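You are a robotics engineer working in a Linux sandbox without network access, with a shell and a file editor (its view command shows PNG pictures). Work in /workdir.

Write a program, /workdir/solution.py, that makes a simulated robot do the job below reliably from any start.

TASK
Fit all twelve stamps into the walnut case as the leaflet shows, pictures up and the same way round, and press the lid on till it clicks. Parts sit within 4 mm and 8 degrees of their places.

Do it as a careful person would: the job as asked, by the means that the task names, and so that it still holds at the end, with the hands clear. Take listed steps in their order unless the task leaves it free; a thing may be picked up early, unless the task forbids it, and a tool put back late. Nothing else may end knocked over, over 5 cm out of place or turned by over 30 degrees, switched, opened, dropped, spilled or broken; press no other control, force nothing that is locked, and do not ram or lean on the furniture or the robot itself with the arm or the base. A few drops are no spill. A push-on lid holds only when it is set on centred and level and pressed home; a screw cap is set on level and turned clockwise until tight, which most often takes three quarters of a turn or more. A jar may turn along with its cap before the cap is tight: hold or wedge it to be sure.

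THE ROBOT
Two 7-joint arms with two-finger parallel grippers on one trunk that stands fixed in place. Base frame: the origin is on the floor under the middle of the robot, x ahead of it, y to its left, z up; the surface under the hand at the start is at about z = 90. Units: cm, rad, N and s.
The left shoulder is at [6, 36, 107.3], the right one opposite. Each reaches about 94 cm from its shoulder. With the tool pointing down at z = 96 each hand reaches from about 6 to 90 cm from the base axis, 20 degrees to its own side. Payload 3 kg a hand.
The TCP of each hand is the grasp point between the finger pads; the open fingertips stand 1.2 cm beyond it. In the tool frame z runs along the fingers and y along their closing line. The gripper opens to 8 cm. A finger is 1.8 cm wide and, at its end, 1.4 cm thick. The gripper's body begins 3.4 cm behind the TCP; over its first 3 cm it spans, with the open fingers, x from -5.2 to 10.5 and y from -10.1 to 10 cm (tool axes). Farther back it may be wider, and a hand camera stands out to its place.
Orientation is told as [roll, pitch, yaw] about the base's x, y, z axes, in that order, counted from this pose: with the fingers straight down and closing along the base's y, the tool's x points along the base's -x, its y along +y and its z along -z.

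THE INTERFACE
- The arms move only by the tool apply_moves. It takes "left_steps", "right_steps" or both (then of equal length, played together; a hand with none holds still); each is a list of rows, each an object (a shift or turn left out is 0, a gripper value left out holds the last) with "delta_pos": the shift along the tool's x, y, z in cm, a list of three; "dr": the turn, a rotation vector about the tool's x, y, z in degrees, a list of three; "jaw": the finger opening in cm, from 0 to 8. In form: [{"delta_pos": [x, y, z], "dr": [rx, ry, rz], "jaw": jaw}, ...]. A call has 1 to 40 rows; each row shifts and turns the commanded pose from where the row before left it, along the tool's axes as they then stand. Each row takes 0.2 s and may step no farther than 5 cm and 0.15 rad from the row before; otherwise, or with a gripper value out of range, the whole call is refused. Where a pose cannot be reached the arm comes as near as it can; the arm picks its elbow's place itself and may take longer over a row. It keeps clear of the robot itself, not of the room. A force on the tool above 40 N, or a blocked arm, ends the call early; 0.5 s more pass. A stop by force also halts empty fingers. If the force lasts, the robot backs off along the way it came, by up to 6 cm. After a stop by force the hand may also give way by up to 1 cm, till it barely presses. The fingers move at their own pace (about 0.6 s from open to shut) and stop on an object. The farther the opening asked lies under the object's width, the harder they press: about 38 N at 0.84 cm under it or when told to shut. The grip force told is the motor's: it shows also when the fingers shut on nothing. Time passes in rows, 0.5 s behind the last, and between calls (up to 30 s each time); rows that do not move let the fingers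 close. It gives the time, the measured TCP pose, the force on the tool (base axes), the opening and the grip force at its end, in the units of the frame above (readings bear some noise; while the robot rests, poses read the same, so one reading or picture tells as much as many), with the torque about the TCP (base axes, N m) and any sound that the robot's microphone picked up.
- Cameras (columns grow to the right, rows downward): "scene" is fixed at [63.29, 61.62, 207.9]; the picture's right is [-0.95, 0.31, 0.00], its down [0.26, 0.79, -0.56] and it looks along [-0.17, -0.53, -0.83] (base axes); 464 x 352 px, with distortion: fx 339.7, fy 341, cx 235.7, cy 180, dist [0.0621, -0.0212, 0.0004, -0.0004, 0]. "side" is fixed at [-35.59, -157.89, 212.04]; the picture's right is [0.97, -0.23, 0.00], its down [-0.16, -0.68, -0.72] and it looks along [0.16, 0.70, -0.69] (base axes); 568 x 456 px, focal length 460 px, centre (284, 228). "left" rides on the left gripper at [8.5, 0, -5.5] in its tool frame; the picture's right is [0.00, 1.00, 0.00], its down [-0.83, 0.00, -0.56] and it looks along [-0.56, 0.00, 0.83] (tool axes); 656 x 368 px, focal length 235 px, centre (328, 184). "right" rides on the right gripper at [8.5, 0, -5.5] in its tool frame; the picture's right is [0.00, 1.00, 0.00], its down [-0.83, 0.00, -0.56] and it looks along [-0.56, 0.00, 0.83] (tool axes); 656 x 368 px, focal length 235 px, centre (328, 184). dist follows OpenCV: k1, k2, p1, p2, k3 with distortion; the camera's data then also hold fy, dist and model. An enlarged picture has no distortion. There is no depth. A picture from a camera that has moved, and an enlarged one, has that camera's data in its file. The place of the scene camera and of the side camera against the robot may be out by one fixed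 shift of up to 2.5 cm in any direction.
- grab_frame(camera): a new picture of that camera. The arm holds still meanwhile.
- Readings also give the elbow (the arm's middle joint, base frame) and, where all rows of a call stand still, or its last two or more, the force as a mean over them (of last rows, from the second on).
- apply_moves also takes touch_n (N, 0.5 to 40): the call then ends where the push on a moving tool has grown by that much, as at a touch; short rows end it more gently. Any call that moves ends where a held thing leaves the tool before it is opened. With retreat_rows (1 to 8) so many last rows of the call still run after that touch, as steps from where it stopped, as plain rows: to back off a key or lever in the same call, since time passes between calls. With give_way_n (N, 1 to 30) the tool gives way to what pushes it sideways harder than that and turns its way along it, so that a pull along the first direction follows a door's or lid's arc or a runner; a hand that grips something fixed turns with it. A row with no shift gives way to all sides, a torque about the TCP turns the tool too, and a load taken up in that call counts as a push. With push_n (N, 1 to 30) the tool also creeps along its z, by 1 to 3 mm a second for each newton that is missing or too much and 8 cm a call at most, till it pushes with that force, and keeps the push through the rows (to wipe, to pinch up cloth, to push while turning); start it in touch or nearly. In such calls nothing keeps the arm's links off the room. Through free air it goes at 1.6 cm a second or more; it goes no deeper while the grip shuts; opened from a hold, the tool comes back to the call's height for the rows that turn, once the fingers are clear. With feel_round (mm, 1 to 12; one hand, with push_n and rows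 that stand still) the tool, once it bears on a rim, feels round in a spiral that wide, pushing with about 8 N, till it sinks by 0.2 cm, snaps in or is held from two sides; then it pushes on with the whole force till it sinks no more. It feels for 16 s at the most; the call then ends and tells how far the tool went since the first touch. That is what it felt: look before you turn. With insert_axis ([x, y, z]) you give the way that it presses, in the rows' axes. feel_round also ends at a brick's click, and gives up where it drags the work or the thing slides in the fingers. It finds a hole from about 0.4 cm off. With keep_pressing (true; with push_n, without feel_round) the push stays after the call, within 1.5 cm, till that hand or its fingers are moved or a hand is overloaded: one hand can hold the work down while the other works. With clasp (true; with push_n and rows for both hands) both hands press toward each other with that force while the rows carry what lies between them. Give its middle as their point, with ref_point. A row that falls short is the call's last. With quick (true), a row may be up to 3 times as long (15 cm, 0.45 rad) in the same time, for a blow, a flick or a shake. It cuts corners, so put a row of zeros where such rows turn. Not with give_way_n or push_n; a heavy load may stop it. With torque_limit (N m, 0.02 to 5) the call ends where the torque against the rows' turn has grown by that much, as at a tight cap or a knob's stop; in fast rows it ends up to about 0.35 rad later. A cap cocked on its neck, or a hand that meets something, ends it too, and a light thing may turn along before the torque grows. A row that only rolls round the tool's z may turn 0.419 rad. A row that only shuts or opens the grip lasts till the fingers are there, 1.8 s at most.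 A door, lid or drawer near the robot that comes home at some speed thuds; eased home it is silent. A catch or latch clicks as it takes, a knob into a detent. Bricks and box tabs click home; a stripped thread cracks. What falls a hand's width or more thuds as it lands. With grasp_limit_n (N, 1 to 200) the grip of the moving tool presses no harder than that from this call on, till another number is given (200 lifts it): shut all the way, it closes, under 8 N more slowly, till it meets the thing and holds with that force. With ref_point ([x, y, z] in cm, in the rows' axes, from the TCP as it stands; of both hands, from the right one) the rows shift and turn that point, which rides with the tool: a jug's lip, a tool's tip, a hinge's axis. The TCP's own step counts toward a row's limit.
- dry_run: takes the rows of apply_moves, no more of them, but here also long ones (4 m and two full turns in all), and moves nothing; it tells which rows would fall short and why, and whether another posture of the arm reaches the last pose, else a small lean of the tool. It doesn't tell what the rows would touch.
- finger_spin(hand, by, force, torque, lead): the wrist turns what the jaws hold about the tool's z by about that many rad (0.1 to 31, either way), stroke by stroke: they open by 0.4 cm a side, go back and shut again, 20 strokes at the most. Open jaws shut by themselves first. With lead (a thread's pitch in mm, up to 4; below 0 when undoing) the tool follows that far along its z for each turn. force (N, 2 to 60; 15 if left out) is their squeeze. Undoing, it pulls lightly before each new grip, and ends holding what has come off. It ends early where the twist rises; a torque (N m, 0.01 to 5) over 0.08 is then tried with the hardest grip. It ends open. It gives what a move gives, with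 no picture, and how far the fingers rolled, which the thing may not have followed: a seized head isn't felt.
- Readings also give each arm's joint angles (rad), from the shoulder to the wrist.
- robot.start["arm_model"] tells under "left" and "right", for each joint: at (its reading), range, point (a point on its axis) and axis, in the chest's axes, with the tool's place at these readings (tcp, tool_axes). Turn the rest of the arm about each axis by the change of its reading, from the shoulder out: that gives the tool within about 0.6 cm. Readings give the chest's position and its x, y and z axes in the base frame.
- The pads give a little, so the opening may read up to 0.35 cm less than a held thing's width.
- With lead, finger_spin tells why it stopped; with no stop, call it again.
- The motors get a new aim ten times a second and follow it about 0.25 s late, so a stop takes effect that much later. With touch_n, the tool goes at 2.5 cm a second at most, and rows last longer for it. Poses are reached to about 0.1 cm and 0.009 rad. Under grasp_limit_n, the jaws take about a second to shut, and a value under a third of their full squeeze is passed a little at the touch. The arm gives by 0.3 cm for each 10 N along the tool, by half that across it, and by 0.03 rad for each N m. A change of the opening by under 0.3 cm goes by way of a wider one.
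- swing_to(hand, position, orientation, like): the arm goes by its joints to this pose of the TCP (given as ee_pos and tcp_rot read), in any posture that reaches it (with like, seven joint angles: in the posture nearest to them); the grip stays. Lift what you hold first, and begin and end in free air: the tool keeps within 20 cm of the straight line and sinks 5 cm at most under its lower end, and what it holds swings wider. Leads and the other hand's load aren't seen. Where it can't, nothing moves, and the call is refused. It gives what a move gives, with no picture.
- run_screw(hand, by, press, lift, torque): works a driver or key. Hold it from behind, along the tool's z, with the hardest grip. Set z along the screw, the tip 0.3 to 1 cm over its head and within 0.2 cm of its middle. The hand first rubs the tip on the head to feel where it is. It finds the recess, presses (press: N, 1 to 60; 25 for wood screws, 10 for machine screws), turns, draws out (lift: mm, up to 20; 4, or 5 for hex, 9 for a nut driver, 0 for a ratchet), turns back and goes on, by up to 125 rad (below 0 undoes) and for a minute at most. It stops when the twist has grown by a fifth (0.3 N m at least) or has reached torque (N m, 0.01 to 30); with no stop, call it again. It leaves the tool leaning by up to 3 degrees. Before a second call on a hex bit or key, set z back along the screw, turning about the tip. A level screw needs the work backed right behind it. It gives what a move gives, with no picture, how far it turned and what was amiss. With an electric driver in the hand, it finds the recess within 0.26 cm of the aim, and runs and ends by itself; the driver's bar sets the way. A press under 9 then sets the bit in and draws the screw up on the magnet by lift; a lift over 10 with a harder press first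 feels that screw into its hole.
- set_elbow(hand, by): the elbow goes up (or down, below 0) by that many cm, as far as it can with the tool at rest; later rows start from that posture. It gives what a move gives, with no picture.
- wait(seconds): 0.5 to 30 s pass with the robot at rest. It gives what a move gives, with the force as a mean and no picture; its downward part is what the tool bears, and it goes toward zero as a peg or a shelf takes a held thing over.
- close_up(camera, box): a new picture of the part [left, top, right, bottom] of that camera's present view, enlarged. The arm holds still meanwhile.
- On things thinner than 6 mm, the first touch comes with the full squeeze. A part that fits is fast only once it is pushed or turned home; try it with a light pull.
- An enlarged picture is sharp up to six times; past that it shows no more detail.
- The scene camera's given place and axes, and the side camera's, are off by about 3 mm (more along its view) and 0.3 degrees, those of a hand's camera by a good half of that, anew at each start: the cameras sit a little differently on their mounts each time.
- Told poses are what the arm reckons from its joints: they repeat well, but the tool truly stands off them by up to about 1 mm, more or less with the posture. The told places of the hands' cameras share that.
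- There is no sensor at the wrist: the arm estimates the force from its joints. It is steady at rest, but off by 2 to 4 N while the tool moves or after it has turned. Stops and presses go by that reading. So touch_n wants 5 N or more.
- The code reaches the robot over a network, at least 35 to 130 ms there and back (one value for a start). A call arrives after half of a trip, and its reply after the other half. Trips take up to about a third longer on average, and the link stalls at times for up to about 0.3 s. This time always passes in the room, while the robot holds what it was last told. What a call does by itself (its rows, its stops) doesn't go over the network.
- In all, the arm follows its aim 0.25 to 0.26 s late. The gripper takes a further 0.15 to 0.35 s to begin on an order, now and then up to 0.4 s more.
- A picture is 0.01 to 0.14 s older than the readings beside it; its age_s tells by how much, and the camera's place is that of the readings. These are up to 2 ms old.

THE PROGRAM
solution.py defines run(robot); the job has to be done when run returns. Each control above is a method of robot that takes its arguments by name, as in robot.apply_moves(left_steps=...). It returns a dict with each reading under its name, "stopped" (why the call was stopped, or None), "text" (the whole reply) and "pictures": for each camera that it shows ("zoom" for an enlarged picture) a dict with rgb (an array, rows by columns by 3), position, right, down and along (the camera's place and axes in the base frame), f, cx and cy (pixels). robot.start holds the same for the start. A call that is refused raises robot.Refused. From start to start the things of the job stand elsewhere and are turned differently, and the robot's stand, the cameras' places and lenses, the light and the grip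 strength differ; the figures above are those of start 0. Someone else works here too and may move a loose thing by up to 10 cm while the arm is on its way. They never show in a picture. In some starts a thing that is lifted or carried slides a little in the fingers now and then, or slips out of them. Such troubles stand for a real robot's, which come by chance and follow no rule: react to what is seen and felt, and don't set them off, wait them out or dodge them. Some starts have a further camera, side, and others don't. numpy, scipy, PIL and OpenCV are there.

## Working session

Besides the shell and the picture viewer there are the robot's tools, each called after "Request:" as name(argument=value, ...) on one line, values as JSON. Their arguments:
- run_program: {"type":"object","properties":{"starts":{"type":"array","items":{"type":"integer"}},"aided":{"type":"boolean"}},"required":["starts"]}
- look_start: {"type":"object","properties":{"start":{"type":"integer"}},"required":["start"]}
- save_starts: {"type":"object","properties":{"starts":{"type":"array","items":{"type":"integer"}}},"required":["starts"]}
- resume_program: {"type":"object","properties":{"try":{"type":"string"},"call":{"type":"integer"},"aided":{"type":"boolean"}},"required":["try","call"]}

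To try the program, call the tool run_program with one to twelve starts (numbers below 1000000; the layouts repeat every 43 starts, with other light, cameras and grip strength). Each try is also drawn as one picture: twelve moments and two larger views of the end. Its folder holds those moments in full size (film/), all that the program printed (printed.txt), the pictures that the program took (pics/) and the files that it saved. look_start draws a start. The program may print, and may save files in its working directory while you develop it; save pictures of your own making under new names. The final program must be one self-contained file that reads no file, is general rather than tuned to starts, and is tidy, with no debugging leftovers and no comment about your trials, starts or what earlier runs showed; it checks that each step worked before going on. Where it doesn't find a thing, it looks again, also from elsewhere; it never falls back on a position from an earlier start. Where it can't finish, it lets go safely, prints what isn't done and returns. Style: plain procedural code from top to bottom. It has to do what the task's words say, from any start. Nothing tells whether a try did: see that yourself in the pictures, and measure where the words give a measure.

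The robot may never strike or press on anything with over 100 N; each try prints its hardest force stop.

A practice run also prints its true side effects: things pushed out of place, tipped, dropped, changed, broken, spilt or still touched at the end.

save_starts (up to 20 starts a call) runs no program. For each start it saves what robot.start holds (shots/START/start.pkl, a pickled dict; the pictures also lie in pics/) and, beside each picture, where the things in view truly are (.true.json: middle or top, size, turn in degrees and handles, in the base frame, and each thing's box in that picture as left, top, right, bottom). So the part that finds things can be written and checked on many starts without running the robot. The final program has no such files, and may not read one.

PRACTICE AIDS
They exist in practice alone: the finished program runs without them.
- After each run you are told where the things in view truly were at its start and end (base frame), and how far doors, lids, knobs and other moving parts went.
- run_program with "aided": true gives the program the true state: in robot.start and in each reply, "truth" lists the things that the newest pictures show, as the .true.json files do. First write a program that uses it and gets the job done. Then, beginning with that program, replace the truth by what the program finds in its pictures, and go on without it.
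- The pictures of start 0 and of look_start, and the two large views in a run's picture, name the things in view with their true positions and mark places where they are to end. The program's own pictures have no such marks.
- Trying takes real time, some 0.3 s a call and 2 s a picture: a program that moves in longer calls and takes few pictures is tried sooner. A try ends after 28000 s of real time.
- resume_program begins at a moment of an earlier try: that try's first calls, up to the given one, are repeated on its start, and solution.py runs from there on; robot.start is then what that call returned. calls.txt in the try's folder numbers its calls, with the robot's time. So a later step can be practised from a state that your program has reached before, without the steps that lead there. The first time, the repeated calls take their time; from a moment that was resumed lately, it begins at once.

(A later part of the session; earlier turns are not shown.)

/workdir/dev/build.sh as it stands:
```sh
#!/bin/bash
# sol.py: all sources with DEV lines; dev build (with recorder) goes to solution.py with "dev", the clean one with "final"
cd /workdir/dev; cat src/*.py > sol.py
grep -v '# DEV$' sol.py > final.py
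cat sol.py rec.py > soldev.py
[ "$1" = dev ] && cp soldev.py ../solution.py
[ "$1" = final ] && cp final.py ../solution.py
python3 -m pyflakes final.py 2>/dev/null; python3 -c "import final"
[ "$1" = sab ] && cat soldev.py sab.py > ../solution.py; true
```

```bash
cd /workdir/dev; cat src/70_pack.py src/80_lid.py src/90_run.py; cat rec.py sab.py
```

```text
# ---------------------------------------------------------------- packing the stamps

def seat_of(name, offset=(0, 0)):
    return make_pose((*np.add(LEAFLET[name][0], offset), FLOOR_HEIGHT + STAMP_HEIGHT))


def way_in(job, name):
    """The offsets from its seat at which a stamp best passes its neighbours' tops, and then the case's rim."""
    middle, half, snug = np.array(LEAFLET[name][0]), stamp_half(name), np.array(SNUG[name])
    low, high = np.full(2, -9.0), np.full(2, 9.0)
    for other, pose in job.packed.items():
        apart = np.array(LEAFLET[other][0]) - middle
        gaps = abs(apart) - half - stamp_half(other)
        axis = gaps.argmax()
        if gaps.max() < 1 and gaps.min() < -1:
            outline = carry(pose, walk(rectangle(stamp_half(other)), 0, 0.1)[0])[:, :2] - middle
            beside = outline[abs(outline[:, 1 - axis]) < half[1 - axis], axis]
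            if apart[axis] > 0:
                high[axis] = min(high[axis], beside.min() - half[axis])
            else:
                low[axis] = max(low[axis], beside.max() + half[axis])
    margin = np.minimum(0.3, (high - low) / 2)
    past_rim = np.clip(snug, -INSIDE_HALF + half - middle + 0.2, INSIDE_HALF - half - middle - 0.2)
    past_tops = np.clip(past_rim, low + margin, high - margin)
    print("  way", low, high, past_tops, past_rim)  # DEV
    return past_tops, np.where(past_rim == snug, past_tops, past_rim)


def measure_case(job, view, blinds):
    """Measure the case with what is in it. Tells whether it is still where it was."""
    blinds = swollen(blinds + obstacles(job, ["case", job.held, *job.packed]), 0.12)
    found = best_fit(view, filled_case_model(job), job.poses["case"], LYING * (0.3, 0.3, 1, 1, 1, 0.1), 0.8, blinds)
    print("  case", round(found["match"], 2), round(found["seen"], 2), six(inverse(job.poses["case"]) @ found["pose"]))  # DEV
    if found["match"] > 0.5:
        job.poses["case"] = levelled(found["pose"])
    return found["match"] > 0.5


def line_up(job, hand, wanted, case_in_view):
    """Bring the held thing to a pose in the case's frame, by pictures.

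    Gives the case's pose as the hand's aims have to take it, or None if something isn't where it should be.
    """
    for tolerance in (0, 0.06, 0.08, 0.1, 0.12, 0.16):
        view = take_view(job, hand)
        if not measure_held(job, view):
            return None
        held = view["hand"] @ job.in_hand
        if case_in_view and not measure_case(job, view, carry_boxes(held, shape_of(job.held))):
            return None
        miss = inverse(job.poses["case"] @ wanted) @ held
        print("  miss", six(miss))  # DEV
        case = levelled(job.aim[hand] @ job.in_hand) @ inverse(levelled(held)) @ job.poses["case"]
        if abs(corners_of(job.held, miss, 0) - corners_of(job.held, np.eye(4), 0))[:, :2].max() < tolerance:
            return case
        if not move(job, hand, [case @ wanted @ inverse(job.in_hand)], step=0.6):
            return None
    return None


def insert(job, plan):
    """Lower the held stamp into its place and let go. Tells whether it went in."""
    hand, name = plan.hand, job.held
    past_tops, past_rim = way_in(job, name)
    entry, over_rim = raised(seat_of(name, past_tops), STAMP_HEIGHT + 0.3), RIM_HEIGHT - FLOOR_HEIGHT + 0.25
    for _ in range(3):
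        if not travel(job, hand, job.poses["case"] @ raised(entry, 1.2) @ inverse(job.in_hand)):
            return False
        case = line_up(job, hand, entry, case_in_view=True)
        grip, seat = inverse(job.in_hand), job.poses["case"] @ seat_of(name, SNUG[name])
        height = release_height(job, name, grip, plan.width, seat)
        if case is None or height is None:
            return False
        stations = [(past_tops, over_rim + 0.2), (past_rim, over_rim), (past_rim, height), (SNUG[name], height)]
        move(job, hand, [case @ raised(seat_of(name, offset), z) @ grip for offset, z in stations], step=0.35, touch_n=8)
        print("  in", height, job.reading[hand + "_contact_force"], job.reading["t"])  # DEV
        view = take_view(job, hand)
        if not measure_held(job, view):
            return False
        off = inverse(seat) @ view["hand"] @ job.in_hand
        print("  off", six(off), corners_of(name, off, 0)[:, 2].max())  # DEV
        if corners_of(name, off, 0)[:, 2].max() < RIM_HEIGHT - FLOOR_HEIGHT - 0.1:
            let_go(job, hand, plan.width + 0.6)
            job.poses[name] = seat
            return True
    return False


def is_seated(job, view, name):
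    """Measure a stamp in the case. Tells whether it stands on the floor, in its place."""
    case, model = job.poses["case"], job.models[name]
    free = best_fit(view, model, case @ job.packed[name], ASKEW, 0.5)
    flat = best_fit(view, model, case @ job.packed[name], LYING * (1, 1, 0.01, 0.01, 0.01, 1), 0.5)
    off = inverse(case @ seat_of(name)) @ flat["pose"]
    if name == list(job.packed)[-1] or flat["match"] < 0.8 or abs(six(inverse(case @ job.packed[name]) @ flat["pose"])[:2]).max() > 0.04: print("   ", name, round(flat["match"], 2), six(off)[[0, 1, 5]], SNUG[name], "free", round(free["match"], 2), six(inverse(case @ seat_of(name)) @ free["pose"])[2:5])  # DEV
    seated = (is_sure(flat, max(0.6, free["match"] - 0.15)) and flat["seen"] > 0.6
              and abs(off[:2, 3]).max() < 0.42 and abs(yaw_of(off)) < np.radians(7)
              and abs(free["pose"][2, 3] - flat["pose"][2, 3]) < 0.55)
    if seated:
        job.packed[name] = inverse(case) @ flat["pose"]
    return seated


def settle_case(job):
    """No stamp can stand in a wall: that tells where the case is, even when the stamps hide its rim."""
    lows, highs = zip(*[(pose[:2, 3] - stamp_half(name), pose[:2, 3] + stamp_half(name))
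                        for name, pose in job.packed.items()], (-INSIDE_HALF, INSIDE_HALF))
    shift = np.max(highs, 0) + np.min(lows, 0)
    if shift.any(): print("  walls", shift)  # DEV
    job.poses["case"] = job.poses["case"] @ make_pose((*shift, 0))
    job.packed = {name: shifted(pose, (*-shift, 0)) for name, pose in job.packed.items()}


def is_near(pose, target, tolerance):
    off = inverse(target) @ pose
    return max(abs(off[:3, 3]).max(), 4 * turn_of(off)) < tolerance


def count_as_packed(job, name, tolerance):
    """Take a loose stamp as packed if it lies in its seat."""
    seat = seat_of(name, SNUG[name])
    if not job.tumbled[name] and is_near(job.poses[name], job.poses["case"] @ seat, tolerance):
        job.packed[name] = seat
        del job.poses[name]


def check_case(job):
    """Measure the case and the stamps in it; those not in their places count as loose again.

    What glare hides from one place is looked at from another, or with the other hand's camera.
    Tells whether everything was found.
    """
    doubtful, misses, other = list(job.packed), 0, next(hand for hand in SIDE if hand != job.at_work)
    for x, y, preferred in ((4, -2.5, None), (-4, 2.5, None), (-2, -4, None), (2, 3, other), (-3, -1, other)):
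        hand = look_at(job, carry(job.poses["case"], (x, y, 0)), 22, preferred)
        if not hand:
            continue
        view = take_view(job, hand, corners_of("case", raised(job.poses["case"], 3), 1))
        if not measure_case(job, view, []):
            misses += 1
            if misses % 2 == 0 and not find_case(job):
                return False
            continue
        doubt, blinds = LYING * (0.04, 0.04, 0.2, 0.1, 0.1, 0.02), swollen(obstacles(job, ["case"]), 0.12)
        job.poses["case"] = fit([view], job.models["case"], job.poses["case"], doubt, 0.1, blinds)["pose"]
        doubtful = [name for name in doubtful if not is_seated(job, view, name)]
        if not doubtful:
            break
    for name in doubtful:
        print("  NOT SEATED", name)  # DEV
        job.poses[name] = job.poses["case"] @ job.packed.pop(name)
    settle_case(job)
    for name in doubtful:
        if not find_again(job, name):
            return False
        count_as_packed(job, name, 0.33)
    return True


def fill_case(job):
    """Pack the stamps in the leaflet's order. Tells whether all of them sit in their places."""
    attempts = dict.fromkeys(LEAFLET, 0)
    while len(job.packed) < len(LEAFLET):
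        name = next(name for name in LEAFLET if name not in job.packed)
        attempts[name] += 1
        plan = attempts[name] <= 8 and fetch(job, name, [job.poses["case"] @ seat_of(name, SNUG[name])])
        if not plan:
            return False
        if not insert(job, plan):
            set_down(job, plan, free_places(job, name, levelled(plan.target)))
            if not find_again(job, name):
                return False
        count_as_packed(job, name, 0.7)
        if not check_case(job):
            return False
    return True


# ---------------------------------------------------------------- the lid

def peeping_pose(job, hand, over_case):
    """Where to hold the lid, in the case's frame, so that the hand's camera sees the case beside it."""
    grip, options = inverse(job.in_hand), []
    camera_side = carry(over_case @ grip, CAMERA_MOUNT[:3, 3]) - over_case[:3, 3]
    for angle in np.arange(12) * np.pi / 6:
        by = 7 * np.array([np.cos(angle), np.sin(angle), 0])
        pose = job.poses["case"] @ shifted(over_case, by)
        room = clearance(carry_boxes(pose, shape_of("lid")) + hand_boxes(pose @ grip, 3), obstacles(job, ["lid"]))
        options.append((room > 0.4 and spare_reach(hand, pose @ grip) > 1, -by @ camera_side, by))
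    return shifted(over_case, max(options, key=lambda option: option[:2])[2])


def press_on(job, plan):
    """Set the held lid on the case, press it and let go. Tells whether it clicked."""
    hand, seat = plan.hand, inverse(job.poses["case"]) @ plan.target
    over_case = raised(seat, FLOOR_HEIGHT + STAMP_HEIGHT - SHOULDER_HEIGHT + 0.8)
    for _ in range(3):
        beside = peeping_pose(job, hand, over_case)
        if not travel(job, hand, job.poses["case"] @ raised(beside, 1) @ inverse(job.in_hand)):
            return False
        case = line_up(job, hand, beside, case_in_view=True)
        if case is None or not move(job, hand, [case @ over_case @ inverse(job.in_hand)], step=1.5):
            return False
        case = line_up(job, hand, over_case, case_in_view=False)
        if case is None:
            return False
        move(job, hand, [case @ raised(seat, -0.5) @ inverse(job.in_hand)], step=0.25, touch_n=7)
        clicked, view = "snap" in job.reading["text"], take_view(job, hand)
        if not measure_held(job, view):
            return False
        off = inverse(job.poses["case"] @ seat) @ view["hand"] @ job.in_hand
        print("  lid on", six(off), clicked)  # DEV
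        if corners_of("lid", off, 0)[:, 2].max() > 0.65:
            continue
        for depth in (1.5, 2.2):
            if not clicked:
                move(job, hand, [raised(job.aim[hand], -depth), job.aim[hand]], step=0.15, touch_n=33)
                clicked = "snap" in job.reading["text"]
        if clicked:
            let_go(job, hand, plan.width + 2)
            return True
    return False


def close_lid(job):
    for _ in range(4):
        seats = [level_pose((0, 0, SHOULDER_HEIGHT + LID_HEIGHT), turn) for turn in (0, np.pi)]
        plan = fetch(job, "lid", [job.poses["case"] @ seat for seat in seats])
        if not plan:
            return False
        if press_on(job, plan):
            return True
        set_down(job, plan, free_places(job, "lid", levelled(plan.target)))
        if not find_again(job, "lid"):
            return False
        uncovered = job.poses["lid"][2, 3] < COUNTER_Z + LID_HEIGHT + 0.3
        if uncovered and not (check_case(job) and fill_case(job)):
            return False
    return False


# ---------------------------------------------------------------- the job

def do_job(job):
    """Gives what is not done, or None."""
    things = [*LEAFLET, "case", "lid"]
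    survey(job, things)
    for name in ["leaflet", *things]:
        if name not in job.poses and (name == "leaflet" or not find_again(job, name)):
            return f"nothing is packed, as the {name} was not found"
    places = [job.poses[name][:2, 3] for name in things]
    job.area = np.min(places, 0), np.max(places, 0)
    if not (check_case(job) and fill_case(job)):
        return "the lid is off; not packed: " + ", ".join(name for name in LEAFLET if name not in job.packed)
    if not close_lid(job):
        return "the lid has not clicked"
    return None


def run(robot):
    job = SimpleNamespace(robot=robot, reading=robot.start, at_work="right", held=None, in_hand=None,
                          poses={}, tumbled={}, packed={}, tried_grips=[])
    job.aim = {hand: told_pose(job, hand) for hand in SIDE}
    job.mount = {hand: measure_mount(robot.start["pictures"][hand]) for hand in SIDE}
    job.blocks = {name: block_model(name) for name in LEAFLET}
    job.models = {name: stamp_model(name) for name in LEAFLET}
    job.models |= {"case": case_model(), "lid": lid_model(), "leaflet": leaflet_model()}
    robot.job = job  # DEV
    undone = do_job(job)
    park(job)
    print("Not done: " + undone if undone else "All twelve stamps are in their places and the lid has clicked.")


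# ---- development only
import pickle as _pickle, builtins as _b, time as _time, copy as _copy
np.set_printoptions(precision=2,suppress=True,linewidth=200)
def six(p): return np.r_[p[:3,3],Rotation.from_matrix(p[:3,:3]).as_rotvec(degrees=True).round(1)]
def show(p): return '%s cost %.1f w %.1f open %.1f yaw/lean %s at %s'%(p.hand,p.cost,p.width,p.opening,np.degrees(hand_angles(p.hand,p.target@p.grip)[:2]).round(),p.target[:2,3])
class _Rec:
    def __init__(s,r): s._r=r; s.start=r.start; s.Refused=r.Refused; s.log=[('start',{},r.start)]; s.job=None; s.states={}; s.truth={t['name']:t for t in r.start.get('truth',[])}
    def __getattr__(s,n):
        f=getattr(s._r,n)
        def g(**k):
            if s.job: s.states[len(s.log)-1]=_copy.deepcopy({a:b for a,b in vars(s.job).items() if a not in('robot','models','reading','blocks')})
            r=f(**k); s.log.append((n,k,r))
            for t in r.get('truth',[]): s.truth[t['name']]=t
            if r.get('stopped'): print('  STOP',r['stopped'])
            snd=[l for l in r.get('text','').split('\n') if 'sound' in l.lower() or 'heard' in l.lower()]
            if snd: print('  SOUND',snd)
            return r
        return g
_out=[]; _R=[None]
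def print(*a):
    line=' '.join(str(x) for x in a); _out.append('%3d '%(len(_R[0].log)-1 if _R[0] else 0)+line)
    if not _R[0]: _b.print(line)
_run=run
def run(robot):
    r=_R[0]=_Rec(robot); t0=_time.time()
    try: _run(r)
    finally:
        _pickle.dump(r.log,open('log.pkl','wb')); _pickle.dump(r.states,open('states.pkl','wb')); open('dev.txt','w').write('\n'.join(_out)+'\n')
        _b.print('real %.0f cpu %.0f packed %d'%(_time.time()-t0,_time.process_time(),len(r.job.packed) if r.job else -1),_out[-1][:150] if _out else '')
def resume(robot,run_name,call):
    job=SimpleNamespace(**_pickle.load(open('/workdir/runs/%s/states.pkl'%run_name,'rb'))[call]); job.robot=robot; job.reading=robot.start; robot.job=job
    robot.start=dict(robot.start,pictures=_pickle.load(open('/workdir/runs/%s/log.pkl'%run_name,'rb'))[0][2]['pictures'])
    job.models={name: stamp_model(name) for name in LEAFLET}|{"case": case_model(), "lid": lid_model(), "leaflet": leaflet_model()}
    return job
def truth(name,pose):
    T=_R[0].truth if _R[0] else {}
    t=T.get({'lid':'stamp case lid','case':'walnut stamp case'}.get(name,name+' stamp'))
    if not t: return ''
    mid=carry(pose,(0,0,{'lid':-.15,'case':1}.get(name,-1.3)))
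    return 'err %s true tilt %s'%(mid-t['centre'],t['tilt'])

_rng=np.random.default_rng(int(_time.time()*1000)%100000); _done=set()
def _drop(job,plan):
    name,hand=job.held,plan.hand; _done.add(name); case=job.poses['case']
    mode=_rng.choice(MODES) if name!='lid' else 'case'
    for _ in range(400):
        yaw,lean,_r=hand_angles(hand,plan.target@plan.grip); yaw+=_rng.uniform(-1,1)
        xy=carry(case,(_rng.uniform(-10,10),_rng.uniform(-7,7),0))
        if mode=='slot': xy=plan.target[:3,3]+_rng.uniform(-1.2,1.2,3); yaw=hand_angles(hand,plan.target@plan.grip)[0]+_rng.uniform(-.2,.2)
        if mode=='stamp':
            c=[n for n in LEAFLET if n in job.poses and n!=name]
            if c: xy=job.poses[_rng.choice(c)][:3,3]+_rng.uniform(-2.5,2.5,3)
        if mode=='side': xy=np.array([_rng.uniform(64,84),_rng.uniform(-25,25),0]); lean+=_rng.choice([.9,-.9]); yaw+=_rng.uniform(-2,2)
        p=hand_pose(0,yaw,lean); p=shifted(p,xy-(p@job.in_hand)[:3,3])
        body=carry_boxes(p@job.in_hand,shape_of(name))+hand_boxes(p,8)
        p=raised(p,95-lowest(body))
        if spare_reach(hand,p)>2 and clearance(hand_boxes(p,8),obstacles(job,[name]))>1 and lean>-.65 and xy[0]>60: break
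    print('DROP',name,mode,xy[:2])
    if travel(job,hand,p):
        set_jaw(job,hand,8); set_jaw(job,hand,0)
    return False
_insert,_press=insert,press_on
def insert(job,plan): return _insert(job,plan) if job.held in _done else _drop(job,plan)
def press_on(job,plan): return _press(job,plan) if job.held in _done else _drop(job,plan)
MODES=['case','case','slot','stamp','side']
```

```bash
cd /workdir/dev; ls ../runs | tail -12; for s in 28 17; do echo == $s; ./d 022_start$s | grep -E "DROP|FALLEN|ASIDE|STOP|SOUND|Not done|NOT SEAT" | tail -14; done; cat data.py
```

```text
018_start26
018_start28
018_start3
018_start30
018_start6
018_start9
022_start17
022_start28
022_start4
022_start44
022_start5
022_start6
== 28
300 ASIDE 90
316 FALLEN tree True .91 [82.63 11.03 90.91] 86 err [.07 .12 -.19] true tilt 90
316 ASIDE 22
321 STOP stopped in row 5 (left hand): the held thing left the tool; the commanded pose is now the measured one
333 FALLEN tree True .96 [83.24 13.97 90.88] 91 err [-.06 -.01 -.1] true tilt 90
333 ASIDE 22
345 ASIDE 0
373 DROP toadstool side [75.81 19.15]
375 STOP stopped in row 1 (right hand): the arm was blocked (forearm on something outside); the commanded pose is now the measured one
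403 DROP apple side [67.87 15.94]
405 SOUND ['heard: thud']
406 SOUND ['heard: thud']
440 FALLEN apple False .86 [70.16 -1.18 94.24] 39 err [-31.34 -63.78 91.93] true tilt 0
605 Not done: the lid is off; not packed: apple, heart, flower, star, cup, cloud
== 17
277 ASIDE 22
313 DROP apple stamp [61.91 3.51]
329 FALLEN apple True .94 [59.2 1.47 91.06] 90 err [-.03 0 .06] true tilt 90
331 ASIDE 22
362 DROP heart case [75.58 -14.55]
379 FALLEN heart True .93 [71. -19.94 90.86] 91 err [-.02 .12 -.12] true tilt 90
381 ASIDE 22
403 FALLEN heart True .84 [71.16 -19.96 91.34] 84 err [.05 .11 .2] true tilt 90
403 ASIDE 22
422 FALLEN heart True .91 [60.56 -15.07 90.76] 90 err [.05 .14 -.25] true tilt 90
422 ASIDE 22
452 DROP flower stamp [61.94 -1.96]
454 SOUND ['heard: thud']
579 Not done: the lid is off; not packed: flower, star, cup, cloud
import pickle,glob,numpy as np,cv2
from scipy.spatial.transform import Rotation as Rot
np.set_printoptions(precision=3,suppress=True,linewidth=200)
def logs(): return {f.split('/')[-2]:pickle.load(open(f,'rb')) for f in sorted(glob.glob('/workdir/runs/007_*/log.pkl'))}
def proj(pic,P):
    d=np.asarray(P,float)-pic['position']; z=d@pic['along']
    return np.stack([pic['cx']+pic['f']*(d@pic['right'])/z,pic['cy']+pic['f']*(d@pic['down'])/z],-1)-0.5
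def rect(pic,c,yaw,hw,hh,s):
    X,Y=np.meshgrid(np.arange(-round(hw*s),round(hw*s)+1)/s,-np.arange(-round(hh*s),round(hh*s)+1)/s)
    P=np.stack([X,Y,0*X],-1)@Rot.from_euler('z',yaw).as_matrix().T+c
    u=proj(pic,P).astype('f')
    return cv2.remap(pic['rgb'],u[...,0],u[...,1],cv2.INTER_CUBIC)
def tile(ims,cols,out='/tmp/m.png'):
    h=max(i.shape[0] for i in ims); w=max(i.shape[1] for i in ims)
    W=np.zeros((h*((len(ims)+cols-1)//cols),w*cols,3),np.uint8)
    for k,i in enumerate(ims): W[k//cols*h:k//cols*h+i.shape[0],k%cols*w:k%cols*w+i.shape[1]]=i
    cv2.imwrite(out,W[...,::-1])
def mounts(s):
    import sol
    st=pickle.load(open(f'/workdir/shots/{s}/start.pkl','rb')); out={}
    for h in ('left','right'):
        v=sol.make_view(st['pictures'][h],sol.CAMERA_MOUNT,8); v['camera']=np.eye(4); v['blinds']=[]
        out[h]=sol.CAMERA_MOUNT@sol.inverse(sol.fit([v],sol.fingertip_model(),np.eye(4),[1,1,1,1e-4,1e-4,1e-4],.6)['pose'])
    return out
def truth0(s):
    import json
    T={}
    for f in glob.glob(f'/workdir/shots/{s%43}/pics/*.true.json'):
        for t in json.load(open(f))['things']: T[t['name']]=t
    return T
def short(n): return 'lid' if 'lid' in n else 'case' if 'case' in n else n.split()[0] if n.endswith('stamp') else n
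def tpose(t):
    import sol
    n=short(t['name']); z={'lid':t['foot_top_z'][0]+2.3,'case':t['foot_top_z'][0]}.get(n,t['foot_top_z'][1])
    return sol.level_pose([*t['centre'][:2],z],np.radians(t['yaw']))
def load(run):
    return pickle.load(open(glob.glob(f'/workdir/runs/{run}/log.pkl')[0],'rb'))
def views(run):
    import sol
    log=load(run); mt={h:sol.measure_mount(log[0][2]['pictures'][h]) for h in sol.SIDE}; out=[]; rd=log[0][2]; T={}
    for i,(n,k,r) in enumerate(log):
        if 't' in r: rd=r
        for t in r.get('truth',[]): T[short(t['name'])]=t
        if n in('grab_frame','close_up') and k['camera'] in mt:
            h=k['camera']; v=sol.make_view(list(r['pictures'].values())[0],mt[h],rd[h+'_grip_width']); v.update(call=i,truth=dict(T),side=h); out.append(v)
    return out
def state(run,call):
    import soldev as S
    st=pickle.load(open(f'/workdir/runs/{run}/states.pkl','rb')); job=S.SimpleNamespace(**st[call])
    job.models=S.make_models() if hasattr(S,'make_models') else {n:S.stamp_model(n) for n in S.LEAFLET}|{"case":S.case_model(),"lid":S.lid_model(),"leaflet":S.leaflet_model()}
    job.tumbled=getattr(job,"tumbled",dict.fromkeys([*S.LEAFLET,"lid","case"],False)); job.blocks={n:S.block_model(n) for n in S.LEAFLET}
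    return job
def drops():
    """the tumbled-stamp dataset: one entry a drop, with (side, wide, close) views"""
    import os
    for run in sorted(glob.glob('/workdir/runs/017_*')):
        run=os.path.basename(run); V={v['call']:v for v in views(run)}; D={}
        for l in open(f'/workdir/runs/{run}/dev.txt'):
            w=l.split()
            if w[1]=='DATA':
                c=int(w[0]); d=D.setdefault(w[2],dict(run=run,name=w[2],place=np.array([float(w[4]),float(w[5]),92]),views=[],call=c))
                d['views'].append((None if w[3]=='None' else float(w[3]),V[c],V[c+1])); d['t']=V[c+1]['truth'][w[2]]
        yield from D.values()
```

```bash
cd /workdir/dev; ./build.sh dev; mkdir -p keep/src022; cp src/* keep/src022/; nproc; free -g; df -h /workdir | tail -1
```

```text
2
               total        used        free      shared  buff/cache   available
Mem:               3           0           2           0           0           3
Swap:              0           0           0
/dev/vda        252G  7.9G   74G  10% /
```

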